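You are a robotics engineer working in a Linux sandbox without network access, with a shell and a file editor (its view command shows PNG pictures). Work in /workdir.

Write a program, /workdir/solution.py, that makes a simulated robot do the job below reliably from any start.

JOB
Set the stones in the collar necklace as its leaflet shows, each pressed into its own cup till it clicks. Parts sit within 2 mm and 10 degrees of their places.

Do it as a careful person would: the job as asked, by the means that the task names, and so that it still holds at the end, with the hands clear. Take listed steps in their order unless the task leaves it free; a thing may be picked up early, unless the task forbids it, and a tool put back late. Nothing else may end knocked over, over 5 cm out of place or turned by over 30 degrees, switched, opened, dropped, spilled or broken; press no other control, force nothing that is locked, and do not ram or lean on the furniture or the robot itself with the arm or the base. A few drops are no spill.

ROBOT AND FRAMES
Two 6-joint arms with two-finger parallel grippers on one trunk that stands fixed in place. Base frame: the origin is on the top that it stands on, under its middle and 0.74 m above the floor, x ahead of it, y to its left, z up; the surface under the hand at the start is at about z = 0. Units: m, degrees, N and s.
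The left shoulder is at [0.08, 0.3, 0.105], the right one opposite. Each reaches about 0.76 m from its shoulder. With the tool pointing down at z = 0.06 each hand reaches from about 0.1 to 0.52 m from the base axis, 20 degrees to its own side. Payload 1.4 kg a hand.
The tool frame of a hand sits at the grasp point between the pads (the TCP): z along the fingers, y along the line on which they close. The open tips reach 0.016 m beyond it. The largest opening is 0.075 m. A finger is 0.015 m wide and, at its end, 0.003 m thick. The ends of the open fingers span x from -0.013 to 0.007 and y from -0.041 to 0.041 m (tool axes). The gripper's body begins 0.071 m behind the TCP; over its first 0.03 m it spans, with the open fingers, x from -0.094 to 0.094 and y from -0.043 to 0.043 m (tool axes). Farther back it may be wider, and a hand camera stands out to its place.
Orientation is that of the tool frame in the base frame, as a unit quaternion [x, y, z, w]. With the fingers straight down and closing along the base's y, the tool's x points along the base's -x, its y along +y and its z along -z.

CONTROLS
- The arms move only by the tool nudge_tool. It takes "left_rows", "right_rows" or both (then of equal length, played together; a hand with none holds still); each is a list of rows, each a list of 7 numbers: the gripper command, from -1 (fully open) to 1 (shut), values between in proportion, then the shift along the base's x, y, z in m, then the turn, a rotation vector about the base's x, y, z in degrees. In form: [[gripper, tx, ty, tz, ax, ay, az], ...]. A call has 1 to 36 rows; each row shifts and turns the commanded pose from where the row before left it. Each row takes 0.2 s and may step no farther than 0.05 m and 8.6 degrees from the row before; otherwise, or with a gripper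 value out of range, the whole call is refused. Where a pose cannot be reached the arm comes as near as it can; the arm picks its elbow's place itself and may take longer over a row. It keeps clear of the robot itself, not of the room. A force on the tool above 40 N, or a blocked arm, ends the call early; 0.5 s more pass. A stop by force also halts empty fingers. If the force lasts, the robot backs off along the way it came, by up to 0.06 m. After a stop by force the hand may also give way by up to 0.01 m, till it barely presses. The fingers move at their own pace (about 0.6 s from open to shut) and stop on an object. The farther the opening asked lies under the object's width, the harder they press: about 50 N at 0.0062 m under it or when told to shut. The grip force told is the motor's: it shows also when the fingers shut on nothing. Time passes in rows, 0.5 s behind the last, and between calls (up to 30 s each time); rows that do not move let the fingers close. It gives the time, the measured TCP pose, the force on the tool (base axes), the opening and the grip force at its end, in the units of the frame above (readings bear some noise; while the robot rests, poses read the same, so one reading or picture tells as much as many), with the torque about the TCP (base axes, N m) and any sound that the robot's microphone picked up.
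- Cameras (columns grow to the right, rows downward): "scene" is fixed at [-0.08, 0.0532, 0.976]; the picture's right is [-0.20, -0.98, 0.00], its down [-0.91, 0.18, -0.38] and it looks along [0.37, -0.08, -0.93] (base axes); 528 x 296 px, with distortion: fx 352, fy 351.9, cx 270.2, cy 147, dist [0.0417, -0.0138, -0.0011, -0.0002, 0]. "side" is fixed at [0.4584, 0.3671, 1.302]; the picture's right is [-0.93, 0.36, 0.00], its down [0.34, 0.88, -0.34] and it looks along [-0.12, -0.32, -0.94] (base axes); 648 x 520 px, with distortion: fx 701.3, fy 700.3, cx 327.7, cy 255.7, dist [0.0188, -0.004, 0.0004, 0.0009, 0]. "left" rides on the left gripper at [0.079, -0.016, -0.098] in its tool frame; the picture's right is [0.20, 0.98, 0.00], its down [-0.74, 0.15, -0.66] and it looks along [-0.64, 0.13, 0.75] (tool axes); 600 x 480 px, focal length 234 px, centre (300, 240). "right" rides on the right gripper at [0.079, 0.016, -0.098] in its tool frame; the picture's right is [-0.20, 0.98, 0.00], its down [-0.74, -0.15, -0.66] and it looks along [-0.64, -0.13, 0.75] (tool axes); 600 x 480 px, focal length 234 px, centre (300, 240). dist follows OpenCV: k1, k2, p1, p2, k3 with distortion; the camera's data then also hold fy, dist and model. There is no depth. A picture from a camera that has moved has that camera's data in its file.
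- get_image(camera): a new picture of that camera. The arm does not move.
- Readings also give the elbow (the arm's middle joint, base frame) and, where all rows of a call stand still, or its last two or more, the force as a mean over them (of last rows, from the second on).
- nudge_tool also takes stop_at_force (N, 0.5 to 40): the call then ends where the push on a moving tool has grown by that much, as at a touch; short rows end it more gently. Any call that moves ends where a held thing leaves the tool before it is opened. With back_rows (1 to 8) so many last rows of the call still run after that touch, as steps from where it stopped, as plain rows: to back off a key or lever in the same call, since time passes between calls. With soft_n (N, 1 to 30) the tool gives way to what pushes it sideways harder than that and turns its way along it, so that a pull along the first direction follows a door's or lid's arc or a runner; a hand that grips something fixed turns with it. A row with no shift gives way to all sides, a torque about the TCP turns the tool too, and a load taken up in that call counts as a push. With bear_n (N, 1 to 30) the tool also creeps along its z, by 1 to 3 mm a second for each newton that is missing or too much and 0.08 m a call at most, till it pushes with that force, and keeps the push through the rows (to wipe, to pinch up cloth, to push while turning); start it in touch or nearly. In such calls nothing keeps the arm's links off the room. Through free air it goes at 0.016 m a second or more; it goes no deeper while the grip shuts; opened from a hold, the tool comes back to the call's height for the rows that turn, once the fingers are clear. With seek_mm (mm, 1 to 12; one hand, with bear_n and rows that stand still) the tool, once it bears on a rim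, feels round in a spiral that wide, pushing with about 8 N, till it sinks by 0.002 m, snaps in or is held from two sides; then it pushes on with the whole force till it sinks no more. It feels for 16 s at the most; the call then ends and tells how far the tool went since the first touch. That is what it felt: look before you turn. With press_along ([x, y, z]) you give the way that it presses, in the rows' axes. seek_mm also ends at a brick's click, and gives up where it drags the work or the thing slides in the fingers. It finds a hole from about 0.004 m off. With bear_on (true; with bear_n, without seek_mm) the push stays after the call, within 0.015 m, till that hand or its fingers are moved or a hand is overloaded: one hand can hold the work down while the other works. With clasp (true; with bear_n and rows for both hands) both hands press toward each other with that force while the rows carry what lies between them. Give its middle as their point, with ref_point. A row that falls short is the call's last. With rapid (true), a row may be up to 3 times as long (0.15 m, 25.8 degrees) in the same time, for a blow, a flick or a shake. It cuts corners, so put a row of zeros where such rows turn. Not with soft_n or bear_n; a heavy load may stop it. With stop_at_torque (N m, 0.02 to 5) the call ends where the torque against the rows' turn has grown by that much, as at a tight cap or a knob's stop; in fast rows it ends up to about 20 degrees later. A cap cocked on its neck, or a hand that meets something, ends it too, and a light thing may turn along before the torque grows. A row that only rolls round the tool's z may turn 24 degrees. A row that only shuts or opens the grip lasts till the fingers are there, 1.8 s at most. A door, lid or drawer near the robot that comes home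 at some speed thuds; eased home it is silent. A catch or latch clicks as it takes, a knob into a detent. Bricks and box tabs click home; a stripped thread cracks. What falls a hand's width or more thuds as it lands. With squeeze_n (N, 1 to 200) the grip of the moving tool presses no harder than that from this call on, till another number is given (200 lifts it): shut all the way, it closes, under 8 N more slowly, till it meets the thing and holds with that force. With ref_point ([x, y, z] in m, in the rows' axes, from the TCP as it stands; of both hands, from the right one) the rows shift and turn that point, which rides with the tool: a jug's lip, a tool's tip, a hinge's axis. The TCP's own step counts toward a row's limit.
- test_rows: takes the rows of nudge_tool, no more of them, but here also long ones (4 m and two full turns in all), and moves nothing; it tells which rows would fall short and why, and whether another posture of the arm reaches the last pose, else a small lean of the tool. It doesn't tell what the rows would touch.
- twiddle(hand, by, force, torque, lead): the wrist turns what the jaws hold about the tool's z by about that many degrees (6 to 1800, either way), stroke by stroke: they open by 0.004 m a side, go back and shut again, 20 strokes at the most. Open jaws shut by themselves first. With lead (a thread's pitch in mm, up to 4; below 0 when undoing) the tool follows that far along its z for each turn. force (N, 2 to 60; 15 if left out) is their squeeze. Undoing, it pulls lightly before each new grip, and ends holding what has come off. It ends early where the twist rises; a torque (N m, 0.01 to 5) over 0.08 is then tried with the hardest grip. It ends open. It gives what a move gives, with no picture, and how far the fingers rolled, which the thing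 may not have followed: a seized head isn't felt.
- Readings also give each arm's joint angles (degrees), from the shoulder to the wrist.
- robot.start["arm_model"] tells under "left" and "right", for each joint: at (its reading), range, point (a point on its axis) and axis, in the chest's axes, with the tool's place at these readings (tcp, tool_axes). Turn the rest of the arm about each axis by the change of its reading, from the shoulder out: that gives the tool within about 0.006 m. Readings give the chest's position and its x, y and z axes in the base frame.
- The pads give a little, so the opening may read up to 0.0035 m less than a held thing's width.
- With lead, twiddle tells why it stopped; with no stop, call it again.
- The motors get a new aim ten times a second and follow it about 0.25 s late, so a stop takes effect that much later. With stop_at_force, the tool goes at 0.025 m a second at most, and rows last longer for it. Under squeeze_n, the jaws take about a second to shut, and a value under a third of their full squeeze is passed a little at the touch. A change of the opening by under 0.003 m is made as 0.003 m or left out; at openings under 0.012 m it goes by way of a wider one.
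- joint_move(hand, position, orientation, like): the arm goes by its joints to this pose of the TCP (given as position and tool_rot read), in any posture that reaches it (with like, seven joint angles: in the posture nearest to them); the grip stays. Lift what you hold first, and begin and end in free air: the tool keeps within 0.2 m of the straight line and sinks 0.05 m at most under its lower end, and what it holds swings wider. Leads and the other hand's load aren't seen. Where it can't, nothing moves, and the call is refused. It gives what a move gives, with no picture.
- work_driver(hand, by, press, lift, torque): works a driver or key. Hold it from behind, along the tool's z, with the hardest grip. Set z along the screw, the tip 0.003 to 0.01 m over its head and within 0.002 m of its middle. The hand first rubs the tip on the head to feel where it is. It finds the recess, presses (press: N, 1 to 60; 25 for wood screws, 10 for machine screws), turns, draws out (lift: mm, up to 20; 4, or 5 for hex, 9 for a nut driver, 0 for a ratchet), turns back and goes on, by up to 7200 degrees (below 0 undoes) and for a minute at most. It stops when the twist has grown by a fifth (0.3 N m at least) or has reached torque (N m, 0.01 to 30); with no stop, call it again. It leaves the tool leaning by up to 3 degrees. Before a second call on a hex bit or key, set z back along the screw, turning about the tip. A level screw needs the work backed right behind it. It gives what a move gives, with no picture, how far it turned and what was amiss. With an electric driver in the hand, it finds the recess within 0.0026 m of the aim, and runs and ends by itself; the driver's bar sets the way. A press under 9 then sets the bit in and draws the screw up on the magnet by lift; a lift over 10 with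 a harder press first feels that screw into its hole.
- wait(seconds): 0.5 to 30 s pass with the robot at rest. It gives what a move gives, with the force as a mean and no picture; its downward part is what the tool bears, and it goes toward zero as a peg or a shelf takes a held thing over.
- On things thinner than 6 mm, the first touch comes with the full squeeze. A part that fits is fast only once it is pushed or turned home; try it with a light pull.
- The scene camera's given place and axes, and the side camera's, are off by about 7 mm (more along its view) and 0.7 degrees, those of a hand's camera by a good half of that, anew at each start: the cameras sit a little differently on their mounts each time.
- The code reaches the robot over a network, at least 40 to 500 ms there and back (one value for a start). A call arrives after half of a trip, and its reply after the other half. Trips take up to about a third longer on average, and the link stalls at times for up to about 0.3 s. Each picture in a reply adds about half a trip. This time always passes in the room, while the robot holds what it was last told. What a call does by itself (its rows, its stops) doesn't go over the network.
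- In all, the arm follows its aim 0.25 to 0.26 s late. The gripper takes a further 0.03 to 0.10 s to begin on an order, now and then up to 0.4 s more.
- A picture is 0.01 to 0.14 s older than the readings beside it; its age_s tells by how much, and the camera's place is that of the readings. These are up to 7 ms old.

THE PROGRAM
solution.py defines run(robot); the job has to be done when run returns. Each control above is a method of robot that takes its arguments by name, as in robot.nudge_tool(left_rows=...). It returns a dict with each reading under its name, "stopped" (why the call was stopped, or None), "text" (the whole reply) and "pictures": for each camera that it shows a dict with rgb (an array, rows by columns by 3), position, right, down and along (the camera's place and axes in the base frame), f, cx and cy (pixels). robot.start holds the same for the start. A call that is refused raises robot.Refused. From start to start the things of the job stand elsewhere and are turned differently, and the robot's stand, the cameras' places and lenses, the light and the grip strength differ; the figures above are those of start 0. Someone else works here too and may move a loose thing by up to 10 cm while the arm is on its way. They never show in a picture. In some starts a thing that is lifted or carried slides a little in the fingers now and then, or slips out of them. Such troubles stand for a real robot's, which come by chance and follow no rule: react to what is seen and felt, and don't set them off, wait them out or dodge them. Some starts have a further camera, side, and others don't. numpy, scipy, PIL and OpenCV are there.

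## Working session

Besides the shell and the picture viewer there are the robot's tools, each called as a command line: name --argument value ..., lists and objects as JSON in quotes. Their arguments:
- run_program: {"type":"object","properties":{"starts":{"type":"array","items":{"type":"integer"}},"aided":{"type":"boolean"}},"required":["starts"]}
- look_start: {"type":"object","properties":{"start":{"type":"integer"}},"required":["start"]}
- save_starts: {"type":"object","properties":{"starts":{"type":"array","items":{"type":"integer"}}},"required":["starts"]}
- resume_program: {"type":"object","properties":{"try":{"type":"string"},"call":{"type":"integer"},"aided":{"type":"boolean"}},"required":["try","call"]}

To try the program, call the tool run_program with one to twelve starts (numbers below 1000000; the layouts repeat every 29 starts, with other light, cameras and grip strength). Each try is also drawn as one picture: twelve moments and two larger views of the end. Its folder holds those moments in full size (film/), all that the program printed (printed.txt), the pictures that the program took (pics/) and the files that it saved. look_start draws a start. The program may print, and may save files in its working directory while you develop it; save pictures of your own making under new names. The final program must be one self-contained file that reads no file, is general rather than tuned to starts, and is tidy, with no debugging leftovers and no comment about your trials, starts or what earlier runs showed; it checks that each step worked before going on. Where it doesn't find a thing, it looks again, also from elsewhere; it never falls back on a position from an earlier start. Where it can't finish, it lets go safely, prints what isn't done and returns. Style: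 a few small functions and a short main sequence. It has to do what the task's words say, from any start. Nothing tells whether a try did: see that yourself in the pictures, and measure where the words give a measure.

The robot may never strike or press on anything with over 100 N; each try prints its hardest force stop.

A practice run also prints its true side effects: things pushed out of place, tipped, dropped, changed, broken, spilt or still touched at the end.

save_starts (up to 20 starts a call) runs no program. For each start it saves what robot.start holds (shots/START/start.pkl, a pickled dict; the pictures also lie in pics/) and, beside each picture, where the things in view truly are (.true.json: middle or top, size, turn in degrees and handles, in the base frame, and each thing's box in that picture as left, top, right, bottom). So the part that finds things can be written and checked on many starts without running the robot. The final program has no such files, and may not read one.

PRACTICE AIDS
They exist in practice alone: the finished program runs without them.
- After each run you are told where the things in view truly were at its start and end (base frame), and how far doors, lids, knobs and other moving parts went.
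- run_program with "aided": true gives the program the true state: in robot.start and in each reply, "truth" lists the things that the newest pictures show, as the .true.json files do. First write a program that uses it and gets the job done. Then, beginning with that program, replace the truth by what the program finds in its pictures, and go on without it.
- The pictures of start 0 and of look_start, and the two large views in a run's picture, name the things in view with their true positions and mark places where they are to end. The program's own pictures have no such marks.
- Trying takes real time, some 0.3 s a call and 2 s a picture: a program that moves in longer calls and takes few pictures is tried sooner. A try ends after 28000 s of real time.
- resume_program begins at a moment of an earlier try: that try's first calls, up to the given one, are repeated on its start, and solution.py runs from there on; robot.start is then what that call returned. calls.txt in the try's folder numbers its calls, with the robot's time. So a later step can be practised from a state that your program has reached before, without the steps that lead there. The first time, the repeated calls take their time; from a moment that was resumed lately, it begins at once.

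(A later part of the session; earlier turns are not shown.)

```bash
cd /workdir && cat job.py
```

```text
from hand import *
import copy

# ---------------------------------------------------------------- ways to hold a stone

TIP = FINGER[0, 0, 2]
GAP = 4 * MM           # between an open finger and the stone
# Directions in the stone's plane along which the fingers can close, and how unsure each is.
CLOSINGS = dict(round=dict.fromkeys(range(0, 180, 15), 0),
                square={**dict.fromkeys(range(0, 180, 15), 16), 30: 10, 60: 10, 120: 10, 150: 10, 45: 0, 135: 0},
                oval={**dict.fromkeys(range(0, 180, 15), 14), 75: 8, 105: 8, 0: 5, 90: 0},
                drop={**dict.fromkeys(range(60, 121, 15), 1), 90: 0, 45: 6, 135: 6, 30: 11, 150: 11})
NARROWEST = dict(round=16 * MM, square=17 * MM, oval=21.5 * MM, drop=18.6 * MM)
SYMMETRY = dict(round=15, square=90, oval=180, drop=360)
TILT_COST = [0, 20, 35, 50, 90, 105, 115, 180], [0, 3, 10, 26, 30, 36, 48, 60]      # a stone rights itself from up to 40 degrees
SPOTS = np.c_[tuple(combinations(np.arange(-0.1, 0.09, 0.02), np.r_[-0.22:-0.12:0.02, 0.14:0.23:0.02], [MAT_Z]))]


def grasps(stone):
    """Tool poses in the stone's frame that grip it from above, its width in each, and how unsure each is."""
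    up, found = stone.pose[2, :3], []
    spin = np.degrees(np.arctan2(up[1], up[0])) * (stone.cut == 'round')
    closings = [(np.r_[circle(a + spin), 0], UP, 5.4 * MM * UP, flaw) for a, flaw in CLOSINGS[stone.cut].items()]
    for across, along, centre, flaw in closings + [(UP, np.array([1, 0, 0]), MIDDLE[stone.cut], 14)]:
        extent = (SHAPE[stone.cut] - centre) @ across
        centre = centre + across * (extent.max() + extent.min()) / 2
        side, turn, aside, depth = combinations([1, -1], np.arange(0, 360, 5), [-3, 0, 3], [-2.8, -2, -0.8, 0.5, 2, 4, 6])
        y, z = side[:, None] * across, circle(turn) @ [along, np.cross(along, across)]
        holds = frame(np.stack([np.cross(y, z), y, z], -1), centre) @ frame(p=np.c_[aside, 0 * side, depth] * MM - TIP * UP)
        x, _, z = apply(inv(holds), centre + np.linspace(-5, 5, 21)[:, None] * MM * along).T - TIP * UP[:, None, None]
        touched = (np.clip(np.min([-z, 6.2 * MM - x, x + 5.4 * MM - 0.89 * z], 0) / MM, 0, 1)).sum(0) / 2      # mm
        good = (touched > 1.8) & (holds[:, :3, 2] @ up < -0.6) & ((depth >= 2) | (along is UP))
        found.append((holds[good], np.full(good.sum(), np.ptp(extent)),
                      flaw + 5 * np.exp((2.8 - touched[good]) / 1.5) + 0.1 * np.abs(aside[good])))
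    return [np.concatenate(part) for part in zip(*found)]


def rough_grasps(stone, outward):
    """The like for grips from any side and off the middle, good enough to fetch a stone from close by the arm's foot."""
    yaw, tilt, lean, short, depth = combinations(np.arange(0, 360, 10), np.arange(-40, 6, 5), [-10, 0, 10], [0, 3, 6], [1, 2.5])
    tips = stone.middle() + (short[:, None] * unit(outward) - depth[:, None] * UP) * MM
    holds = inv(stone.pose) @ pointing(tips, yaw, tilt) @ frame(rot(np.radians(lean)[:, None] * [1, 0, 0])) @ frame(p=-TIP * UP)
    widths = 2 * np.abs(apply(inv(holds), SHAPE[stone.cut])[..., 1]).max(1)
    return holds, widths, 24 + 0.3 * np.abs(lean) + short - 2 * depth


def rightings(cut, holds, openings):
    """Ways to set a held stone down nearer upright: for each hold, tool poses over level ground and their costs."""
    axis = holds[:, 2, :3]
    amounts = np.minimum(np.arange(0, 61, 2.5), angle(axis, -UP)[:, None])
    turns = rot(np.radians(amounts)[..., None] * unit(np.cross(axis, -UP))[:, None])
    poses = pointing(np.zeros(3), np.zeros(())) @ frame(turns)
    stones, up = poses @ inv(holds)[:, None], np.swapaxes(poses[..., 2, :3], 1, 2)
    lowest = (SHAPE[cut] @ np.swapaxes(stones[..., 2, :3], 1, 2)).min(1) + stones[..., 2, 3]
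    skin = (HAND + openings[:, None, None] * HAND_SPREAD) @ up - HAND_ROOM[:, None]
    height = np.maximum(-lowest, 1.2 * MM - skin.min(1))
    middle, fall = turned(stones[..., :3, :3], MIDDLE[cut]) + stones[..., :3, 3], (height + lowest) / MM
    costs = np.interp(angle(stones[..., :3, 2], UP), *TILT_COST) + 0.8 * (height + middle[..., 2]) / MM + 0.03 * amounts
    return moved(poses, middle * [-1, -1, 0] + height[..., None] * UP), np.where(fall < 6, costs, np.inf)


def slant_cost(poses):
    return (angle(poses[..., :3, 2], -UP) / 15) ** 2


def bare_height(holds):
    """How much of the stone stands out under the fingertips."""
    return apply(holds, FINGER[0])[..., 2].min(-1)


class Cup:
    def __init__(self, colour, distance, bearing):
        self.colour, self.place = colour, np.r_[cup_place(distance, bearing), PLATE_Z]
        self.stone, self.presses = None, 0
        self.seats = frame(spun(np.arange(0, 360, SYMMETRY[CUT[colour]])), self.place)

    def effort(self, hand, holds, openings, above=0.0):
        """For each hold and each seat, how awkward it is to put the stone in."""
        poses = moved((hand.collar() @ self.seats @ holds[:, None]).reshape(-1, 4, 4), above * UP)
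        costs = hand.effort(poses, np.repeat(openings, len(self.seats))) + 2 * slant_cost(poses)
        near_rim = 10 * np.exp((5.6 * MM - bare_height(holds)) / (0.5 * MM))
        return costs.reshape(-1, len(self.seats)) + np.where(near_rim < 10, near_rim, np.inf)[:, None]


# ---------------------------------------------------------------- handling one stone

def inspect(hand, stone):
    """Finds the stone's pose from close by. Tells whether it is there; None where the hand gets no view of it."""
    views = []
    for count in (3, 2):
        views += hand.look_around(stone.middle(), count, views)
        if not views:
            return None
        pose, score, lead = fit_stone(stone.colour, stone.middle(), views, 12 * MM)
        if lead > 0.05 and score > 0.35:
            break
    if score < (0.28 if stone.colour in HUE else 0.32) or colour_match(stone.colour, pose, views) < 0.3:
        return False
    stone.pose = pose
    return True


def still_there(stone, view):
    """Tells whether the view shows the stone where it should be, and takes up a small difference."""
    view = copy.copy(view)
    view.doubt = 0.3
    poses, scores = align(stone.colour, stone.pose[None], [view], ([1.5 * MM, 1.5 * MM, 0.3 * MM], 0.01))
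    if scores[0] < 0.15 or colour_match(stone.colour, poses[0], [view]) < 0.25:
        return False
    stone.pose = poses[0]
    return True


def rate_grasps(hand, stone, cup):
    """The holds open to this hand, the stone's width in each, and their costs with what has to follow."""
    kinds = [grasps(stone)] + ([rough_grasps(stone, hand.outward(stone.middle()))] if hand.reach(stone.middle()) < 0.13 else [])
    holds, widths, flaws = (np.concatenate(part) for part in zip(*kinds))
    targets, openings = stone.pose @ holds, widths + 2 * GAP
    costs = flaws + hand.effort(targets, openings, stone) + 0.3 * slant_cost(targets) + 8 * np.abs(targets[:, 2, 1])
    best = np.argsort(costs)[:min(np.isfinite(costs).sum(), 3000)]
    onward = 20 + np.minimum(rightings(stone.cut, holds[best], openings[best])[1].min(1), 200)
    if cup and stone.tilt() < 10:
        some = np.flatnonzero((flaws[best] < 11) & (bare_height(holds[best]) > 6.8 * MM))[:2400 // len(cup.seats)]
        hand.stones.remove(stone)
        onward[some] = np.minimum(onward[some], cup.effort(hand, holds[best[some]], openings[best[some]]).min(1))
        hand.stones.append(stone)
    return holds[best], widths[best], costs[best] + onward


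def plan_grasp(hand, stone, cup, daring):
    """A good hold that the hand can get to, the stone's width there and the route; or None. Daring widens the choice."""
    holds, widths, costs = rate_grasps(hand, stone, cup)
    targets, hand.opening = stone.pose @ holds, NARROWEST[stone.cut] + 2 * GAP
    k, path = hand.choose(targets, 0.03 * targets[:, :3, 2], costs + daring * np.sin(holds[:, :3, 1] @ RANDOM.normal(0, 2, 3)))
    return None if path is None else (holds[k], widths[k], path)


def pick(hand, stone, hold, width, path):
    """Grips the stone and lifts it. Tells whether the hand has it."""
    hand.opening = width + 2 * GAP
    if not hand.play(path, rest=3) or not still_there(stone, hand.look()):
        return False
    view = hand.settle(stone.pose @ hold, np.array([1.5, 1.5, 1]) * MM)
    if view and hand.set_opening(0, rest=5) and hand.holding() and hand.width() < width + 2 * MM:
        hand.held = Stone(stone.colour, inv(hold))
        shift, across = apply(inv(view.tool), stone.middle()) - hand.held.middle(), hand.held.corners()[:, 1]
        hand.held.pose[:3, 3] += [shift[0], -(across.min() + across.max()) / 2, shift[2]]
        hand.stones.remove(stone)
        hand.shift(0.012 * UP)
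        hand.shift(-0.025 * hand.pose()[:3, 2], rest=3)
        return True
    hand.set_opening(width + 2 * GAP)
    hand.shift(-0.035 * hand.pose()[:3, 2])
    return False


def check_hold(hand, view):
    """Finds how the stone lies between the fingers, where it may have slid. Tells whether it is still there."""
    held, view = hand.held, copy.copy(view)
    view.doubt = 0.2
    across = unit(np.cross(view.camera[:3, 3] - apply(view.tool, held.middle()), view.tool[:3, 1]))
    slides = np.array([0, -2, 2, -4, 4]) * MM
    spread = np.array([1, 0.3, 0.6]) * MM, [0.015, 0.02, 0.015 if held.cut in ('round', 'square') else 0.04]
    poses, scores = align(held.colour, moved(view.tool @ held.pose, slides[:, None] * across), [view], spread, view.tool[:3, :3])
    held.pose = inv(view.tool) @ poses[np.argmax(scores - 15 * np.abs(slides))]
    return hand.holding()


def let_go(hand):
    """Opens the fingers a little and draws them back. Gives the stone as it was let go."""
    stone, hand.held = hand.held, None
    stone.pose = hand.pose() @ stone.pose
    hand.set_opening(hand.width() + 2 * GAP + MM)
    hand.shift(-0.02 * hand.pose()[:3, 2] + 0.015 * UP, rest=2)
    hand.stones.append(stone)
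    return stone


def put_down(hand, hands):
    """Sets the held stone on a free spot that is handy for the hands, as upright as it can. Tells whether it had it still."""
    check_hold(hand, hand.look())
    opening = hand.width() + 2 * GAP + MM
    poses, costs = (part[0] for part in rightings(hand.held.cut, inv(hand.held.pose)[None], np.array([opening])))
    free = np.min([length((SPOTS - stone.middle())[:, :2]) for stone in hand.stones] + [np.ones(len(SPOTS))], 0)
    worth = (8 * np.exp((0.03 - free) / 0.015) + 10 * length(SPOTS - hand.pose()[:3, 3]) + 1e3 * (free < 0.028)
             + sum(((one.reach(SPOTS) - 0.3) / 0.06) ** 2 for one in hands))
    ways = np.unique(np.minimum(costs, 500).round(2), return_index=True)[1][:16:2]
    spot, way, yaw = combinations(np.argsort(worth)[:12], ways, np.arange(0, 360, 20))
    targets = frame(spun(yaw), SPOTS[spot] + MM * UP) @ poses[way]
    costs = hand.effort(targets, opening) + worth[spot] + np.minimum(costs[way], 500)
    k, path = hand.choose(targets, np.broadcast_to(-0.03 * UP, (len(targets), 3)), costs)
    if path is not None and hand.play(path):
        hand.settle(targets[k], np.array([4, 4, 1.2]) * MM, tries=2)
    elif hand.holding():
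        hand.shift(-min(hand.clearance(apply(hand.pose(), hand.held.corners())).min(), hand.room(hand.pose()) + MM) * UP, rest=3)
    return hand.holding() and bool(let_go(hand))


def touch_down(hand):
    """Lowers the hand till the stone bears lightly on what is under it. Gives the view from there."""
    path = np.linspace(hand.aim, hand.joints(moved(hand.pose(hand.aim), -16 * MM * UP)), 15)[[*range(15), 14, 14, 14, 14]]
    hand.play(hand.shiver(path, np.r_[[1.2] * 15, 0.9, 0.6, 0.3, 0]), rest=1)
    return hand.look(touching=True)


def lower_into(hand, cup, seat):
    """Lowers the held stone into its cup, aiming anew while it lands on the rim. Tells whether it is in."""
    drift = 0.6 * MM * unit(hand.outward(cup.place))      # the arm creeps outward as it sinks
    for attempt in range(4):
        view = hand.look()
        if not check_hold(hand, view) or view.agreeing < 60:
            break
        hold = inv(hand.held.pose)
        if np.isinf(cup.effort(hand, hold[None], [hand.width() + 2 * GAP], 2 * MM)[0, seat]):
            break
        above = moved(hand.collar() @ cup.seats[seat] @ hold, 6.3 * MM * UP - drift)
        if not hand.settle(above, np.array([0.7, 0.7, 2]) * MM) or not hand.holding():
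            break
        view = touch_down(hand)
        base, sight = apply(view.tool, hand.held.pose[:3, 3]), view.camera[:3, 3] - cup.place
        miss = (base - apply(hand.collar(), cup.place)) * LEVEL
        if base[2] + length(miss) < RIM_Z + 0.3 * MM * (attempt + 1):
            return True
        drift += 0.4 * miss * min(1, 2.5 * MM / length(miss))
        # The rim's height tells how far off along the line of sight the stone was taken to be.
        hand.held.pose[:3, 3] += 0.5 * (RIM_Z - base[2]) / sight[2] * sight @ view.tool[:3, :3]
        hand.lift_off()
    return False


def insert(hand, cup):
    """Takes the held stone to its cup and presses it home. Tells whether it clicked."""
    hold, snaps = inv(hand.held.pose), hand.snaps
    costs = cup.effort(hand, hold[None], [hand.width() + 2 * GAP], MM)[0]
    seat, path = hand.choose(hand.collar() @ cup.seats @ hold, np.tile(-0.025 * UP, (len(costs), 1)),
                             np.where(costs < 30, costs, np.inf))
    if path is not None and hand.play(path, rest=3) and lower_into(hand, cup, seat):
        hand.press([10, 16, 23, 30][:3 + (cup.presses > 1)] if hand.snaps == snaps else [])
        cup.presses += 1
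        if hand.snaps <= snaps:
            hand.lift_off()
    return hand.snaps > snaps


def set_stone(hand, cup):
    """Sets the held stone in the cup and lets go of it. Tells whether that worked."""
    if not insert(hand, cup):
        return False
    cup.stone, seats = let_go(hand), hand.collar() @ cup.seats
    cup.stone.pose = seats[np.argmin(angle(seats[:, :3, 0], cup.stone.pose[:3, 0]))]
    hand.anchor()
    return True


# ---------------------------------------------------------------- the job

SURVEY = np.array([(0.3, 48, 0.1, 90, -25), (0.41, 40, 0.09, 90, -15), (0.4, 15, 0.09, 90, -15), (0.28, 22, 0.1, 90, -25),
                   (0.27, -5, 0.11, 90, -25), (0.3, 10, 0.11, -90, -25), (0.3, 40, 0.1, -90, -25), (0.25, 68, 0.1, -90, -25)])
OVER_COLLAR = np.array([(-0.05, 0.04, 0.1, -60, 10), (0, 0.03, 0.08, 10, 15), (-0.02, 0, 0.08, -110, 25), (-0.03, 0, 0.1, -70, 15)])
TIME_LIMIT = 3600      # s


class Stuck(Exception):
    pass


class Job:
    def __init__(self, robot):
        self.robot, self.stones, self.doubted, self.surveys = robot, [], [], 0
        board = find_board(list(robot.start['pictures'].values()))
        self.hands = [Hand(robot, side, board, self.stones) for side in ('left', 'right')]
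        self.cups = [Cup(*cup) for step in LEAFLET for cup in step]

    def use(self, hand):
        """Readies an arm for work and clears the other out of its way. Tells whether that worked."""
        hand.anchor()
        return all(other.park() for other in self.hands if other is not hand)

    def calibrate(self, hand):
        """Teaches the hand where it truly is, from its fingers and the collar. Gives its views of the collar."""
        side = 1 if hand.side == 'left' else -1
        for again in range(4):
            if again and hand.park():
                fixed = [camera for camera in ('scene', 'side') if camera in self.robot.start['pictures']]
                hand.forget(find_board([self.robot.get_image(camera=camera)['pictures'][camera] for camera in fixed]))
            hand.learn_fingers()
            hand.opening = WIDEST
            poses = OVER_COLLAR * [1, side, 1, side, 1] + again * RANDOM.uniform(-1, 1, OVER_COLLAR.shape) * [0.01, 0.01, 0, 9, 2]
            views = [hand.look() for pose in poses if hand.travel(pointing(pose[:3], *pose[3:]))]
            if hand.knows_fingers and sum(view.agreeing > 100 for view in views) >= 2:
                return views
        raise Stuck('the collar is not to be found')

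    def survey(self):
        """Looks over the table with both hands, each time from other places, and lists the loose stones anew."""
        views = []
        for hand in self.hands:
            self.use(hand)
            views += self.calibrate(hand)
            for pose in SURVEY + bool(self.surveys) * RANDOM.uniform(-1, 1, SURVEY.shape) * [0.02, 8, 0, 20, 4]:
                views += [hand.look()] if hand.travel(hand.around_foot(*pose)) else []
        self.surveys += 1
        self.stones[:] = [cup.stone for cup in self.cups if cup.stone]
        for colour in sorted(CUT, key='white'.__eq__):
            count = sum(cup.colour == colour and not cup.stone for cup in self.cups)
            taken = [stone.middle() for stone in self.stones]
            self.stones += find_stones(colour, count, views, hand.board(), taken, self.doubted) if count else []

    def next_stone(self, cup):
        """A loose stone that lies in the cup's way, else the nearest one for it, else None."""
        loose = [stone for stone in self.stones if all(stone is not other.stone for other in self.cups)]
        wanted = [stone for stone in loose if stone.colour == cup.colour or length((stone.middle() - cup.place)[:2]) < 0.04]
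        return min(wanted, key=lambda stone: length(stone.middle() - cup.place), default=None)

    def hands_for(self, stone, cup):
        """The hands that reach the stone, the better first."""
        hands = [hand for hand in self.hands if hand.reach(stone.middle()) < 0.66]
        return sorted(hands, key=lambda hand: rate_grasps(hand, stone, cup)[2].min(initial=500) + 10 * hand.reach(stone.middle()))

    def advance(self, stone, cup, daring):
        """Sets the stone in the cup, or else lays it down to be gripped anew. Tells whether it is known where it is."""
        goal = cup if stone.colour == cup.colour else None
        for hand in self.hands_for(stone, goal)[::-1 if daring % 3 == 2 else 1]:
            there = inspect(hand, stone) if self.use(hand) else None
            if there is False:
                self.doubted.append(stone.middle())
                return False
            plan = there and plan_grasp(hand, stone, goal, daring)
            if plan and not pick(hand, stone, *plan):
                self.doubted.append(stone.middle())
                return True
            if plan:
                as_planned = goal and stone.tilt() < 10 and abs(plan[1] - 1.5 * MM - hand.width()) < 1.5 * MM
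                next_hand = min(self.hands, key=lambda other: other.reach(cup.place))
                kept = as_planned and set_stone(hand, cup) or hand.holding() and put_down(hand, [hand, next_hand])
                hand.held = None
                return kept
        return True

    def count_clicks(self):
        """Where a stone was heard to pop out again, takes the one nearest to a hand for loose."""
        filled = [cup for cup in self.cups if cup.stone]
        if filled and len(filled) > sum(hand.snaps for hand in self.hands):
            min(filled, key=lambda cup: min(length(hand.pose()[:3, 3] - cup.place) for hand in self.hands)).stone = None

    def fill(self, cup, attempts):
        """Works at a cup till its stone has clicked in."""
        for attempt in attempts:
            if cup.stone:
                break
            if max(hand.reply['time_s'] for hand in self.hands) > TIME_LIMIT:
                raise Stuck('it is taking too long')
            stone = self.next_stone(cup)
            known = stone and self.advance(stone, cup, max(attempt - 3, 0))
            self.count_clicks()
            if not cup.stone and (not known or attempt % 6 == 5):
                self.survey()

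    def fill_all(self, cups):
        """Fills these cups, coming back to those that gave trouble."""
        for attempts in (range(7), range(7, 14), range(14, 21)):
            for cup in cups:
                self.fill(cup, attempts)
        if not all(cup.stone for cup in cups):
            raise Stuck('a stone of this step could not be set')

    def finish(self):
        """Takes the hands clear and reports what is left undone."""
        for hand in self.hands:
            if hand.held:
                put_down(hand, [hand])
            hand.park()
        for cup in self.cups:
            if not cup.stone:
                print(f'Not done: the {cup.colour} stone for the cup at {(cup.place[:2] / MM).round()} mm on the board.')


def run(robot):
    job = Job(robot)
    try:
        job.survey()
        for count in np.cumsum([len(step) for step in LEAFLET]):
            job.fill_all(job.cups[:count])
    except (Stuck, robot.Refused) as trouble:
        print('Stopped:', trouble)
    job.finish()
```

```bash
cd /workdir && cat stones.py survey.py
```

```text
from core import *
from scipy.linalg import block_diag

# ---------------------------------------------------------------- stones

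HUE = dict(red=-35, pink=-57, purple=-117, blue=-164, teal=152, green=91)
SPINS = dict(round=[0], square=[15, 45, 75], oval=range(0, 180, 30), drop=range(0, 360, 30))
COMPASS = circle(np.arange(0, 360, 10))
MIDDLE = {cut: np.array([2 * (cut == 'drop'), 0, 7]) * MM for cut in SPINS}


def shape(cut, dense=False):
    """Points on a stone, ring by ring from base to crown; the origin is where the cup's middle will be."""
    ring = girdle(cut)[0] * (0.98 if cut in ('oval', 'drop') else 1)
    if cut == 'square':
        ring = np.r_[ring[:dense * len(ring):2], 12 * MM * circle([0, 90, 180, 270])]
    if cut == 'drop':
        ring = np.r_[ring, [[18.8 * MM, 0]]]
    rings = [(1, 0), (1, 10.2), (0.64, 13.9)] if cut == 'square' else [(1, 0), (1, 10.8), (0.85, 12.8), (0.5, 14.2), (0.2, 14.9)]
    rings += [(0.3, 0), (0.65, 0), (1, 3.5), (1, 7)] * dense
    return np.vstack([at_height(MIDDLE[cut][:2] + share * (ring - MIDDLE[cut][:2]), z * MM) for share, z in rings])


SHAPE, SKIN = ({cut: shape(cut, dense) for cut in SPINS} for dense in (False, True))


def tints(rgb):
    """Log brightness, and two colour axes with the picture's cast taken out."""
    r, g, b = cv2.split(np.log(cv2.GaussianBlur(rgb.astype(np.float32), (0, 0), 0.6) + 12))
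    tint = cv2.merge([(r - b) * 0.707, (2 * g - r - b) * 0.408])
    some = tint[::6, ::6].reshape(-1, 2)
    some = some[some[:, 0] < np.percentile(some[:, 0], 30) + 0.15]
    return cv2.GaussianBlur(rgb.mean(2, dtype=np.float32), (0, 0), 0.5), tint - np.median(some, 0)


def outlines(cut, poses, camera, count=44):
    """Points evenly spaced along the outline that each pose would show, and their outward image normals."""
    corners = apply(poses, SHAPE[cut])
    pixels = project(camera, corners)
    order = np.argmax(pixels @ COMPASS.T, 1)[:, np.r_[:len(COMPASS), 0]]
    each = np.arange(len(poses))[:, None]
    corners, sides = corners[each, order], np.diff(pixels[each, order], axis=1)
    ends = np.cumsum(length(sides), 1)
    along = (np.arange(count) + 0.5) / count * ends[:, -1:]
    k = (ends[:, None] < along[..., None]).sum(2)
    back = (ends[each, k] - along) / length(sides[each, k])
    points = corners[each, k + 1] + back[..., None] * (corners[each, k] - corners[each, k + 1])
    return points, unit(sides[each, k])[..., ::-1] * [1, -1]


def unhidden(view, points):
    """Which points neither the hand nor the board and collar hide."""
    sight = unit(view.camera[:3, 3] - points)
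    clear = [ground_distance(points + t * MM * sight, RIM_Z) > -MM for t in (2, 5, 9, 14)]
    return np.all(clear, 0) & in_view(view.hidden, project(view.camera, points))


def layers(view, colour):
    """Brightness, and how much each pixel has of the colour."""
    tint = view.tint @ circle(HUE[colour]) if colour in HUE else -length(view.tint)
    return cv2.merge([view.light, tint.astype(np.float32)])


def edginess(fall, level, colour):
    """How much a fall in the layers looks like the stone's outline, from 0 to 1."""
    light, tint = np.abs(fall[..., 0]) / (level + 20), np.maximum(fall[..., 1], 0)
    if colour in HUE:
        return 0.5 * light / (light + 0.15) + 0.5 * tint / (tint + 0.07)
    return (light + tint) / (light + tint + 0.07)


def seek_outline(image, colour, pixels, normals, reach):
    """How far along each normal the outline lies, and how plain it is."""
    t = np.arange(-reach - 1.25, reach + 1.26, 0.5)
    line = pixels[..., None, :] + t[:, None] * normals[..., None, :]
    beside = normals[..., None, ::-1] * [1, -1]
    profile = sum(sample(image, (line + k * beside).reshape(-1, len(t), 2)) for k in (-1, 0, 1)) / 3
    strength, t = edginess(profile[:, :-3] - profile[:, 3:], profile[..., :1].mean(1), colour), t[:-3] + 0.75
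    peak = (strength[:, 1:-1] >= strength[:, :-2]) & (strength[:, 1:-1] >= strength[:, 2:])
    k, i = np.argmax(peak * strength[:, 1:-1] * (1 - 0.3 * (t[1:-1] / reach) ** 2), 1) + 1, np.arange(len(peak))
    a, b, c = strength[i, k - 1], strength[i, k], strength[i, k + 1]
    offset = t[k] + 0.5 * np.clip(0.5 * (a - c) / np.minimum(a - 2 * b + c, -1e-6), -0.5, 0.5)
    return offset.reshape(pixels.shape[:-1]), (b * peak[i, k - 1]).reshape(pixels.shape[:-1])


def resting(cut, poses):
    """The stone's points nearest the ground: their gaps to it, its normals there, and weights."""
    points = apply(poses, SKIN[cut])
    gaps = ground_distance(points)
    normals = np.stack([ground_distance(points + 1e-4 * e) - gaps for e in np.eye(3)], -1) / 1e-4
    near = np.exp((gaps.min(1, keepdims=True) - gaps) / (0.5 * MM))
    return points, gaps, normals, near / near.sum(1, keepdims=True)


def align(colour, poses, views, spread, axes=np.eye(3), grounded=False):
    """Draws each pose onto the outlines in the views. Gives the poses and how well each then fits."""
    cut, images = CUT[colour], [layers(view, colour) for view in views]
    weight = block_diag(*[axes / np.square(part) @ axes.T for part in spread],
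                        *[np.eye(2) / view.doubt ** 2 for view in views])
    x, middles = np.zeros((len(poses), len(weight))), apply(poses, [MIDDLE[cut]])

    def slopes(points, pull):
        J = np.zeros(points.shape[:2] + (len(weight),))
        J[..., :3], J[..., 3:6] = pull, np.cross(points - middles - x[:, None, :3], pull)
        return J

    for reach in (4, 3, 3, 2, 2, 1.5, 1.5, 1.5):
        now = frame(rot(x[:, 3:6]) @ poses[:, :3, :3], middles[:, 0] + x[:, :3]) @ frame(p=-MIDDLE[cut])
        found = []
        for k, (view, image) in enumerate(zip(views, images)):
            points, normals = outlines(cut, now, view.camera)
            shift = slice(6 + 2 * k, 8 + 2 * k)
            offset, strength = seek_outline(image, colour, project(view.camera, points) + x[:, None, shift], normals, reach)
            J = slopes(points, -pixel_slopes(view.camera, points, normals)[..., :3] @ view.camera[:3, :3].T)
            J[..., shift] = normals
            found.append((offset, strength, unhidden(view, points), J))
        offset, strength, seen, J = (np.concatenate(part, 1) for part in zip(*found))
        fit = seen * strength / (1 + (offset / max(reach / 2.5, 0.7)) ** 2)
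        points, gaps, normals, near = resting(cut, now)
        hold = grounded * near / (0.25 * MM) ** 2
        J, offset = np.concatenate([J, slopes(points, normals)], 1), np.c_[offset, -gaps]
        JW = np.swapaxes(J, 1, 2) * np.c_[3 * fit, hold][:, None]
        x += np.linalg.solve(JW @ J + weight, JW @ offset[..., None] - weight @ x[..., None])[..., 0]
    strain = dot(x @ weight, x) + grounded * (gaps.min(1) / (0.3 * MM)) ** 2
    return now, (fit.sum(1) - 0.2 * strain) / (seen.sum(1) + 10)


def ground_height(points):
    on_board = (np.abs(points[..., :2]) < BOARD_HALF).all(-1)
    return np.max([on_board * BOARD_Z, (length(points[..., :2] - PLATE_MIDDLE) < plate_radius(points)) * PLATE_Z,
                   (length(points[..., :2] - NECK) < DISC_RADIUS) * RIM_Z], 0)


def attitudes(cut):
    """Orientations that cover all the ways in which a stone can lie."""
    found = []
    for tilt in np.linspace(0, 180, 9):
        flat = tilt in (0, 180)
        for spin in [0] if flat else SPINS[cut]:
            for yaw in range(0, dict(round=1, square=90, oval=180, drop=360)[cut] if flat else 360, 18):
                found.append([yaw, tilt, spin])
    return Rotation.from_euler('ZYZ', found, degrees=True).as_matrix()


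def edge_maps(view, colour, centre, half):
    """For each compass direction, how much like the outline the surroundings of each pixel look."""
    image = layers(view, colour)
    grid = np.stack(np.meshgrid(*[np.arange(-half, half + 1)] * 2), -1) + centre
    level, maps = cv2.blur(sample(image, grid)[..., 0], (7, 7)), []
    for normal in COMPASS[::2]:
        fall = sample(image, grid - 0.75 * normal) - sample(image, grid + 0.75 * normal)
        along = sample(image, grid - 0.75 * normal[::-1] * [1, -1]) - sample(image, grid + 0.75 * normal[::-1] * [1, -1])
        strength = edginess(fall, level, colour) - 0.5 * edginess(np.abs(along), level, colour)
        maps.append(cv2.GaussianBlur(cv2.dilate(strength.astype(np.float32), np.ones((3, 3))), (0, 0), 0.8))
    return np.array(maps)


def likely_poses(colour, place, views, reach, count=16):
    """The poses near a place whose outlines best meet the edges in the views."""
    cut, half = CUT[colour], 70
    poses = frame(attitudes(cut), place * [1, 1, 0]) @ frame(p=-MIDDLE[cut])
    heights = ground_height(place + at_height(0.016 * COMPASS, 0))
    heights = np.r_[heights, [RIM_Z + 2 * MM] * int(heights.max() > BOARD_Z)]
    poses[:, 2, 3] += heights.min() - apply(poses, SHAPE[cut])[..., 2].min(1)
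    steps = np.arange(-reach, reach + MM, 1.5 * MM)
    shifts = np.stack(np.meshgrid(steps, steps, np.arange(0, np.ptp(heights) + MM, 2 * MM)), -1).reshape(-1, 3)
    score = np.zeros((len(poses), len(shifts)))
    for view in views:
        centre = project(view.camera, place)
        maps = edge_maps(view, colour, centre, half)
        points, normals = outlines(cut, poses, view.camera, 28)
        way = np.rint(np.degrees(np.arctan2(normals[..., 1], normals[..., 0])) / 20).astype(int) % len(maps)
        u, v = np.moveaxis(np.rint(project(view.camera, points) - centre).astype(int) + half, -1, 0)
        du, dv = np.rint(project(view.camera, place + shifts) - centre).astype(int).T
        index = np.ravel_multi_index((way, v, u), maps.shape, 'clip')
        for k, step in enumerate(dv * maps.shape[2] + du):
            score[:, k] += maps.take(index + step, mode='clip').mean(1)
    tilts = np.rint(np.degrees(np.arccos(np.clip(poses[:, 2, 2], -1, 1))))
    rank = np.argsort(-score.max(1))
    best = np.unique(np.r_[rank[:count], rank[np.unique(tilts[rank], return_index=True)[1]]])
    return moved(poses[best], shifts[score[best].argmax(1)])


def fit_stone(colour, place, views, reach=6 * MM):
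    """The pose in which a stone rests near a place, how well the views bear it out, and its lead on other attitudes."""
    cut, on_collar = CUT[colour], ground_height(place + at_height(0.01 * COMPASS, 0)).max() > BOARD_Z
    poses, scores = align(colour, likely_poses(colour, place, views, reach), views, (3 * MM, 0.25), grounded=not on_collar)
    best = poses[scores.argmax()]
    lead = scores.max() - scores[angle(poses[:, :3, 2], best[:3, 2]) > 25].max(initial=0)
    if not on_collar and angle(best[:3, 2], UP) < 12:      # it can only stand flat
        best = frame(rot(np.cross(best[:3, 2], UP)) @ best[:3, :3], np.r_[best[:2, 3], ground_height(apply(best, MIDDLE[cut]))])
        best = align(colour, best[None], views, ([3 * MM, 3 * MM, 0.2 * MM], [0.001, 0.001, 0.25]))[0][0]
    return best, scores.max(), lead


def likeness(tint, colour):
    """How much pixels look like a stone of this colour, from 0 to 1."""
    if colour not in HUE:
        return np.clip((0.17 - length(tint)) / 0.06, 0, 1)
    along, across = tint @ circle(HUE[colour]), np.abs(tint @ circle(HUE[colour] + 90))
    least, most = dict(red=(0.45, 9), pink=(0.14, 0.52)).get(colour, (0.18, 9))
    return np.clip(np.minimum(np.minimum(along - least, most - along), 0.33 * along - across) / 0.05, 0, 1)


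def colour_match(colour, pose, views):
    """The share of a stone in this pose that shows its colour."""
    shares = []
    for view in views:
        v, u = np.nonzero(covered(view.camera, [apply(pose, SHAPE[CUT[colour]])], 0) > view.hidden)
        shares += [likeness(view.tint[v, u], colour).mean()] if len(v) else []
    return np.median(shares or [0])


class Stone:
    def __init__(self, colour, pose):
        self.colour, self.cut, self.pose = colour, CUT[colour], pose

    def corners(self):
        return apply(self.pose, SHAPE[self.cut])

    def middle(self):
        return apply(self.pose, MIDDLE[self.cut])

    def tilt(self):
        return angle(self.pose[:3, 2], UP)

    def post(self):
        """The upright cylinder around it: middle, radius and top."""
        middle, radius = cv2.minEnclosingCircle(np.float32(self.corners()[:, :2] / MM))
        return np.array(middle) * MM, (radius + 0.5) * MM, self.corners()[:, 2].max()
from stones import *

# ---------------------------------------------------------------- finding the stones

CELL = 2 * MM
AREA = np.stack(np.meshgrid(np.arange(-0.32, 0.2, CELL), np.arange(-0.5, 0.5, CELL), [0], indexing='ij'), -1)[:, :, 0]
AREA[..., 2] = ground_height(AREA) + 7.5 * MM


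def short_edges(slope):
    """The slope across rows, but for long edges that go on to both sides, as the board's."""
    mean = np.abs(cv2.blur(slope, (13, 1)))
    return slope / (1 + (np.minimum(np.roll(mean, 14, 1), np.roll(mean, -14, 1)) / 0.03) ** 4)


def roundness(light):
    """How much of a stone-sized ring of edges surrounds each cell."""
    dx, dy = np.gradient(np.log(np.maximum(light, 0) + 0.1))
    dx, dy = short_edges(dx), short_edges(dy.T).T
    edges = (dx + 1j * dy) ** 2 / (dx ** 2 + dy ** 2 + 0.025 ** 2)
    offsets = (np.arange(-8, 9)[:, None] + 1j * np.arange(-8, 9)) * CELL
    ring = np.exp(-((np.abs(offsets) - 8 * MM) / (3 * MM)) ** 2)
    radial = ring * np.exp(2j * np.angle(offsets))
    around = cv2.filter2D(edges.real, -1, radial.real) + cv2.filter2D(edges.imag, -1, radial.imag)
    straight = np.hypot(cv2.filter2D(edges.real, -1, ring), cv2.filter2D(edges.imag, -1, ring))
    return (around - 0.7 * straight) / ring.sum()


def evidence(colour, views):
    """A map of how much the views suggest a stone of this colour in each cell."""
    total, weights = np.zeros(AREA.shape[:2]), 0.05
    for view in views:
        local, pixels = apply(inv(view.camera), AREA), project(view.camera, AREA)
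        seen = in_view(view.hidden, pixels) & (local[..., 2] > 0.03)
        weight = cv2.erode(np.uint8(seen), np.ones((9, 9))) * (0.25 / length(local)) ** 4
        light = sample(view.light, pixels) / view.white
        alike = likeness(sample(view.tint, pixels), colour) * (1 if colour in HUE else np.clip((light - 0.27) / 0.15, 0, 1))
        alike = cv2.GaussianBlur(alike, (0, 0), 2)
        total += weight * (alike if colour in HUE else 4 * alike * roundness(light))
        weights += weight
    return total / weights


def find_stones(colour, count, views, board, taken, doubted):
    """Up to so many stones of a colour that the views show, apart from the places taken; doubted places rank lower."""
    free = (fixture_distance(AREA, board) > 5 * MM) & (apply(board, AREA)[..., 0] > ARM_FEET[0, 0])
    hints, found = evidence(colour, views) * free, []
    for place in taken:
        hints[length(AREA[..., :2] - place[:2]) < 15 * MM] = 0
    for _ in range(count + (1 if colour in HUE else 8)):
        cell = np.unravel_index(np.argmax(hints), hints.shape)
        place, hint = AREA[cell], hints[cell]
        hints[length(AREA[..., :2] - place[:2]) < 22 * MM] = 0
        near = [view for view in views if in_view(view.hidden, project(view.camera, place), 15)]
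        near = sorted(near, key=lambda view: length(view.camera[:3, 3] - place))[:4]
        if hint > 0.15 and near:
            pose, score, _ = fit_stone(colour, place, near, 12 * MM)
            stone = Stone(colour, pose)
            if all(length((stone.middle() - other)[:2]) > 12 * MM for other in taken) and score > 0.25:
                doubts = sum(length((stone.middle() - other)[:2]) < 15 * MM for other in doubted)
                found.append((score + 0.2 * min(hint, 1) + 0.3 * colour_match(colour, pose, near) - 0.15 * doubts, stone))
                taken = [*taken, stone.middle()]
    return [stone for _, stone in sorted(found, key=lambda pair: -pair[0])[:count]]
```

```bash
cd /workdir && cat xdev.py stub.py stub_near.py tmp/ed.py tmp/sm.py tmp/lg.sh tmp/plb.py tmp/pl3.py; nproc; free -g
```

```text
"dev harness: logs what the job does against the truth (aided runs)"
import pickle, time, glob, json, os, sys, functools, traceback
import job as J, hand as HM
from job import *
np.set_printoptions(linewidth=200,suppress=True,precision=1)
def boards(): return {int(k):np.array(v) for k,v in json.load(open('/workdir/tmp/boards.json')).items()}
def true_place(t,s): return np.array(t['centre'])-boards()[int(s)%29]
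S=dict(depth=0,truth=None,pic=0,stack=[],t=0,file=None,views=None,b=None,heard=[],ncall=0)
def say(*a):
    if S['file']: print(f"{S['t']:6.0f} #{S['ncall']:<4d} "+'  '*len(S['stack'])+' '.join(str(x) for x in a),file=S['file'],flush=True)
class Spy:
    def __init__(s,r): s.r=r; s.start=r.start; s.Refused=r.Refused
    def __getattr__(s,n):
        f=getattr(s.r,n)
        def g(**k):
            S['ncall']+=1
            try: r=f(**k)
            except s.Refused as e: say('REFUSED',n,str(e)[:200]); raise
            S['t']=r.get('time_s',S['t']); S['last']=r
            if n=='get_image': S['pic']+=1; S['truth']=r.get('truth') or S['truth']; S['rgb']=list(r['pictures'].values())[0]['rgb']
            if n=='test_rows':
                if 'fall short' in r['text']: say('oracle no',r['text'][r['text'].find('('):][:70])
            else:
                if r.get('stopped'): say('STOPPED',r['stopped'][:170])
                if r.get('heard'): say('HEARD',r['heard'])
                if 'fell short' in r['text'] or 'fall short' in r['text']: say('SHORT',r['text'][:200])
            if 'bear_n' in k:
                side='left' if 'left_rows' in k else 'right'; say('bear',k['bear_n'],r.get(side+'_mean force'),r[side+'_position'])
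            return r
        return g
def mm(v): return (np.asarray(v)*1000).round(1)
def vs(colour,pose):
    p=apply(pose,[4.7*MM*(CUT[colour]=='drop'),0,7.4*MM]); out=f'{colour} {mm(p)} tilt {angle(pose[:3,2],UP):.0f} yaw {np.degrees(np.arctan2(pose[1,0],pose[0,0])):.0f}'
    T=[t for t in S['truth'] or [] if t['name'].startswith(colour) and 'stone' in t['name']]
    if T:
        t=min(T,key=lambda t:length(np.array(t['centre'])-S['b']-p)); out+=f" | true{mm(np.array(t['centre'])-S['b']-p).round()} tilt {t['tilt']} yaw {t['yaw']:.0f}"
    return out
def wrap(owner,name,before=None,after=None):
    f=getattr(owner,name)
    @functools.wraps(f)
    def g(*a,**k):
        if before: say(name,before(*a,**k))
        S['stack'].append(name); t0=time.process_time()
        try: r=f(*a,**k)
        finally: S['stack'].pop()
        if after: say(name+':',after(r,*a,**k))
        return r
    setattr(owner,name,g)
def dump(kind,**d):
    if S['views']: pickle.dump(dict(kind=kind,**d),S['views']); S['views'].flush()
def install():
    look=Hand.look
    def look2(self,*a,**k):
        v=look(self,*a,**k); v.id=S['pic']
        dump('view',id=v.id,call=S['ncall'],side=self.side,tool=v.tool,camera=v.camera,agreeing=v.agreeing,width=self.width(),stack=list(S['stack']),truth=S['truth'],q=self.q,aim=self.aim,x=self.calibration.x.copy(),board=self.board(),
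             held=self.held and (self.held.colour,self.held.pose.copy()),stones=[(s.colour,s.pose.copy()) for s in self.stones],force=self.reply[self.side+'_wrist_force'],b=S['b'])
        S['view']=v
        if k.get('touching'): say('touch',v.id,v.agreeing,'base',mm((v.tool@self.held.pose)[:3,3]),'F',self.reply[self.side+'_wrist_force'],vs(self.held.colour,v.tool@self.held.pose))
        if 'settle' in S['stack']: say('look',v.id,v.agreeing,'err',mm(gap(S['target'],v.tool)[:3]),np.degrees(gap(S['target'],v.tool)[3:]).round(1),'lag',np.degrees(self.aim-self.q).round(1))
        return v
    Hand.look=look2
    settle=Hand.settle
    def settle2(self,target,*a,**k): S['target']=target; return settle(self,target,*a,**k)
    Hand.settle=settle2; wrap(Hand,'settle')
    def fitted(r,colour,place,views,*a,**k):
        dump('fit',colour=colour,place=place,views=[v.id for v in views],pose=r[0],score=r[1],lead=r[2],truth=S['truth'],b=S['b'],stack=list(S['stack']))
        return f'{[(v.id,v.agreeing) for v in views]} score {r[1]:.2f} lead {r[2]:.2f} match {colour_match(colour,r[0],views):.2f} '+vs(colour,r[0])
    wrap(J,'fit_stone',None,fitted)
    wrap(J,'inspect',None,lambda r,h,s,*a,**k:f'{h.side} {r}')
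    wrap(J,'still_there',None,lambda r,s,v:f'{r} {v.id} {v.agreeing} '+vs(s.colour,s.pose))
    def planned(r,h,s,c,*a):
        if not r: return 'NONE'
        T=s.pose@r[0]; return f"reach {h.reach(s.middle()):.2f} slant {angle(T[:3,2],-UP):.0f} lean {np.degrees(np.arcsin(T[2,1])):.0f} w {r[1]*1e3:.1f} tip {mm(apply(r[0],TIP*UP))} q {np.degrees(h.joints(T)).round()}"
    wrap(J,'plan_grasp',None,planned)
    wrap(J,'pick',None,lambda r,h,*a:f'{r} width {h.width()} '+(f'held {mm(h.held.middle())}' if h.held else ''))
    def held(r,h,v):
        dump('hold',view=v.id,colour=h.held.colour,pose=v.tool@h.held.pose)
        return f'{r} {v.id} {v.agreeing} held {mm(h.held.middle())} axis {h.held.pose[:3,2].round(2).tolist()} F {h.reply[h.side+"_wrist_force"]} base {mm((v.tool@h.held.pose)[:3,3])} '+vs(h.held.colour,v.tool@h.held.pose)
    wrap(J,'check_hold',None,held)
    wrap(J,'insert',lambda h,c:f'cup {mm(c.place)} collar {mm(h.collar()[:2,3])}',lambda r,*a:r)
    wrap(J,'put_down',lambda *a:'')
    so=Hand.set_opening
    def so2(self,o,*a,**k):
        r=so(self,o,*a,**k)
        if o==0: say('shut',self.width())
        return r
    Hand.set_opening=so2
    sf=Calibration.see_fingers
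    def sf2(*a):
        r=sf(*a)
        if not r: say('FINGERS NOT SEEN')
        return r
    Calibration.see_fingers=sf2
    wrap(Job,'calibrate',None,lambda r,j,h:f'{h.side} {[v.agreeing for v in r]}')
    wrap(J,'let_go',None,lambda r,h:f'{r.colour} {mm(r.middle())} tilt {r.tilt():.0f} slant {angle(h.pose()[:3,2],-UP):.0f}')
    wrap(Hand,'press',None,None)
    wrap(J,'set_stone',None,lambda r,h,c:f'{r} '+('SET' if c.stone else 'NOT SET'))
    wrap(Job,'survey',lambda j:'',lambda r,j:'\n'+'\n'.join('            '+vs(s.colour,s.pose) for s in j.stones))
    wrap(Job,'advance',lambda j,s,c,d:f'======== {c.colour} {mm(c.place[:2])} {d} from {s.colour} {mm(s.middle())}',lambda r,*a:r)
def harness(robot,run):
    S['file']=open('log.txt','w'); S['views']=open('views.pkl','wb'); S['truth']=robot.start.get('truth')
    p=find_board(list(robot.start['pictures'].values()))[:3,3]; S['b']=np.array([round((p[0]-.31)/.05)*.05+.31,round((p[1]+.02)/.05)*.05-.02,0])
    import re; m=re.search(r'start(\d+)',os.getcwd())
    if m: S['b']=boards()[int(m[1])%29]
    install(); t0=time.time()
    try: run(Spy(robot))
    except Exception: say(traceback.format_exc()); print(traceback.format_exc()[-600:])
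    print(f"real {time.time()-t0:.0f}s cpu {time.process_time():.0f}s sim {S['t']:.0f}s calls {S['ncall']} pics {S['pic']}")
def load(n,s):
    d=glob.glob(f'/workdir/runs/{n:03d}_start{s}')[0]; f=open(d+'/views.pkl','rb'); out=[]
    while True:
        try: out.append(pickle.load(f))
        except Exception: break
    pics=sorted(glob.glob(d+'/pics/*.png'),key=lambda p:int(os.path.basename(p).split('_')[0])); pics=[p for p in pics if int(os.path.basename(p).split('_')[0])>0]
    V={e['id']:e for e in out if e['kind']=='view'}
    for e in V.values(): e['path']=pics[e['id']-1] if e['id']<=len(pics) else None
    return V,[e for e in out if e['kind']!='view']
def view(e):
    rgb=cv2.imread(e['path'])[...,::-1].copy(); mount=inv(e['tool'])@e['camera']
    v=View(rgb,e['tool'],mount,hand_mask(mount,e['width']),e['agreeing']); v.rgb=rgb; v.id=e['id']; return v
def overlay(v,cut,pose,half=30,z=3,gain=True):
    c=project(v.camera,apply(pose,[MIDDLE[cut]]))[0]
    im=cv2.resize(cv2.getRectSubPix(v.rgb,(2*half,2*half),tuple(map(float,c)))[...,::-1],None,fx=z,fy=z,interpolation=cv2.INTER_CUBIC)
    im=np.clip(im*min(3,230/np.percentile(im,97)),0,255).astype(np.uint8).copy()
    pts,n=outlines(cut,pose[None],v.camera); px=(project(v.camera,pts[0])-c)*z+half*z-0.5
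    for p,ok in zip(px,unhidden(v,pts[0])): cv2.circle(im,tuple((p*16).astype(int).tolist()),14,(0,255,255) if ok else (0,0,255),-1,cv2.LINE_AA,4)
    return im
import os; os.environ['OMP_NUM_THREADS']=os.environ['OPENBLAS_NUM_THREADS']='1'
import sys; sys.path.insert(0,'/workdir')
import xdev, job
def run(robot): xdev.harness(robot,job.run)
import os; os.environ['OMP_NUM_THREADS']=os.environ['OPENBLAS_NUM_THREADS']='1'
import sys; sys.path.insert(0,'/workdir')
import xdev, job
def near(robot):
    j=job.Job(robot); j.survey(); cup=job.Cup('teal',78,0); cup.colour='none'
    def r(s): return min(h.reach(s.middle()) for h in j.hands)
    for k in range(7):
        s=min(j.stones,key=r)
        if r(s)>0.115: break
        if not j.advance(s,cup,max(k-3,0)): j.survey()
    print('nearest',s.colour,round(r(s),3)); j.finish=lambda:0
    for h in j.hands: h.park()
def run(robot): xdev.harness(robot,near)
def sub(path,a,b,count=1):
    s=open(path).read(); assert a in s,(path,a[:60]); open(path,'w').write(s.replace(a,b,count))
def between(path,start,end,new):
    s=open(path).read(); i=s.index(start); j=s.index(end,i) if end else len(s); open(path,'w').write(s[:i]+new+s[j:])
"one line per advance"
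import sys,re,glob
run=int(sys.argv[1])
for s in sys.argv[2].split(','):
    L=open(f'/workdir/runs/{run:03d}_start{s}/log.txt').read().split('\n'); out=[]; cur=None
    for l in L:
        if 'advance ====' in l:
            m=re.search(r'^\s*(\d+) #(\d+).*==== (\w+) \[(.*?)\] (\d+) from (\w+)',l); cur=[f'#{m[2]} {m[6][:2]}']; out.append(cur)
        elif re.search(r'#\d+\s+survey $',l): cur=['SURVEY']; out.append(cur)
        elif cur is None: continue
        elif 'fit_stone:' in l:
            m=re.search(r'tilt (\d+) yaw.*true\[(.*?)\] tilt (\d+)',l)
            if m:
                e=max(abs(float(x)) for x in m[2].split())
                cur.append(f't{m[1]}' + (f'(true{m[3]})' if abs(int(m[1])-int(m[3]))>12 else '')+(f'(e{e:.0f})' if e>2 else ''))
        elif 'inspect:' in l: cur.append(l.split('inspect: ')[1][0].upper()+('' if 'True' in l else '-noview' if 'None' in l else '-lost'))
        elif 'plan_grasp: NONE' in l: cur.append('noplan')
        elif 'still_there: False' in l: cur.append('moved')
        elif 'pick: False' in l: cur.append('nopick')
        elif 'STOPPED' in l: cur.append('SLIP' if 'left the tool' in l else 'STOP')
        elif ' touch ' in l: cur.append('z'+re.search(r'base \[\s*\S+\s+\S+\s+(\S+?)\s*\]',l)[1])
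        elif 'insert: False' in l: cur.append('noins')
        elif re.search(r'put_down $',l): cur.append('put')
        elif 'HEARD' in l and 'snap' != l.split('HEARD ')[1].strip(): cur.append(l.split('HEARD ')[1].upper())
        elif ' bear ' in l and ' bear 1 ' not in l and ' bear 2 ' not in l: cur.append('b'+l.split('bear ')[1].split()[0])
        elif 'seat: True' in l or 'set_stone: True' in l: cur.append('SET')
        elif 'check_hold: False' in l: cur.append('nohold')
    print('==',s); print(' | '.join(re.sub(r'(b\d+ )+(b\d+)',r'\2',' '.join(c)) for c in out))
#!/bin/bash
# lg.sh RUN START FROM TO
awk -v a=$3 -v b=$4 '{n=substr($2,2)+0; if(n>=a&&n<=b)print}' runs/$(printf %03d $1)_start$2/log.txt | grep -v "settle\| look \|oracle no" | sed 's/  */ /g' | cut -c1-${5:-200}; echo
import sys; sys.path.insert(0,'/workdir')
from job import *
import time, json
from tl import truth,start
np.set_printoptions(linewidth=200,suppress=True,precision=1)
B={int(k):np.array(v) for k,v in json.load(open('/workdir/tmp/boards.json')).items()}
class Mock:
    Refused=RuntimeError
    def __init__(s,st): s.start=st
    def test_rows(s,**k): return dict(text='ok')
def mk(t,s):
    c=t['name'].split()[0]; cut=CUT[c]; p=np.array(t['centre'])-B[s]
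    spin=dict(round=0,square=45,oval=90,drop=60)[cut] if 10<t['tilt']<170 else 0
    R=Rotation.from_euler('ZYZ',[t['yaw']+90*(spin==0 and cut!='round')+float(__import__('os').environ.get('DY',0))*(t['tilt']==90),t['tilt'],spin],degrees=True).as_matrix()
    if 10<t['tilt']<60:
        ex=np.abs(p[:2])-BOARD_HALF; k=np.argmax(ex); R=Rotation.from_euler('ZYZ',[np.degrees(np.arctan2(*(np.eye(2)[k]*np.sign(p[k]))[::-1])),t['tilt'],spin],degrees=True).as_matrix()
    T=frame(R,p)@frame(p=-MIDDLE[cut])
    if not 10<t['tilt']<60: T[2,3]+=ground_height(p)-apply(T,SHAPE[cut])[:,2].min()
    return Stone(c,T)

SPH=np.array([[0.078,-0.019,-0.109,0.023],[0.061,-0.012,-0.125,0.015],[-0.017,0.047,-0.063,0.029],[-0.021,-0.027,-0.059,0.043],[-0.042,0,-0.158,0.032],[-0.002,0.033,0.005,0.022],[-0.002,-0.033,0.005,0.022]])
def seg(p,a,b):
    d=b-a; t=np.clip(dot(p-a,d)/dot(d,d),0,1); return length(p-a-t[...,None]*d)
def selfgap(h,q):
    T,P,A=h.chain.links(q); sg=1 if h.side=='left' else -1; pts=apply(T,SPH[:,:3]*[1,sg,1]); foot=ARM_FEET[int(sg<0)]
    d=np.stack([seg(pts,P[:,1,None],P[:,2,None])-0.038,post_distance(pts,foot,0.033,0.059),length(pts-P[:,1,None])-0.045],-1)-SPH[:,3,None]
    return d.reshape(len(q),-1).min(1)
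def setup(s):
    job=Job(Mock(start(s)))
    for h in job.hands: h.calibration.nominal_base=inv(frame(p=B[s])); h.aim=h.q=PARKED
    job.stones+=[mk(t,s) for t in truth(s) if 'stone' in t['name']]
    return job

import sys; sys.path.insert(0,'/workdir/tmp')
from plb import *
for s in map(int,sys.argv[1].split(',')):
    job=setup(s); near=[(st,h) for st in job.stones for h in job.hands if h.reach(st.middle())<0.103]
    job.stones[:]=[st for st,h in near]+[st for st in job.stones if st.colour in ('pink','blue') and all(st is not n for n,h in near)]
    for st,h in near:
      H,W,F=grasps(st); print(s,st.colour,'tilt %.0f r %.3f'%(st.tilt(),h.reach(st.middle())),len(H))
      for off in (0,-10,10,-20,20):
        holds=H@frame(p=[0,off*MM,0]); T=st.pose@holds; op=W+2*GAP+2*abs(off)*MM; e=h.effort(T,op,st)+np.where(op>WIDEST,np.inf,0); ok=np.isfinite(e)
        slid=st.corners()+off*MM*T[ok,None,:3,1]*LEVEL+1.5*MM*UP
        free=np.minimum(ground_distance(slid),fixture_distance(slid,h.board())).min(-1)>0 if off else np.ones(ok.sum(),bool)
        T,e,f,w=T[ok][free],e[ok][free],F[ok][free],W[ok][free]; q=h.joints(T)
        if not len(q): print('  off',off,'none'); continue
        g=selfgap(h,q); k=np.argmax(g-0.0003*f)
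        print('  off',off,'n',len(g),'allowed',(g>0).sum(),(g>0.008).sum(),'best gap %.0f flaw %.0f eff %.0f slant %.0f lean %.0f w %.0f'%(g[k]*1e3,f[k],e[k],angle(T[k,:3,2],-UP),np.degrees(np.arcsin(T[k,2,1])),w[k]*1e3),np.degrees(q[k]).round())
2
               total        used        free      shared  buff/cache   available
Mem:               3           0           3           0           0           3
Swap:              0           0           0
```

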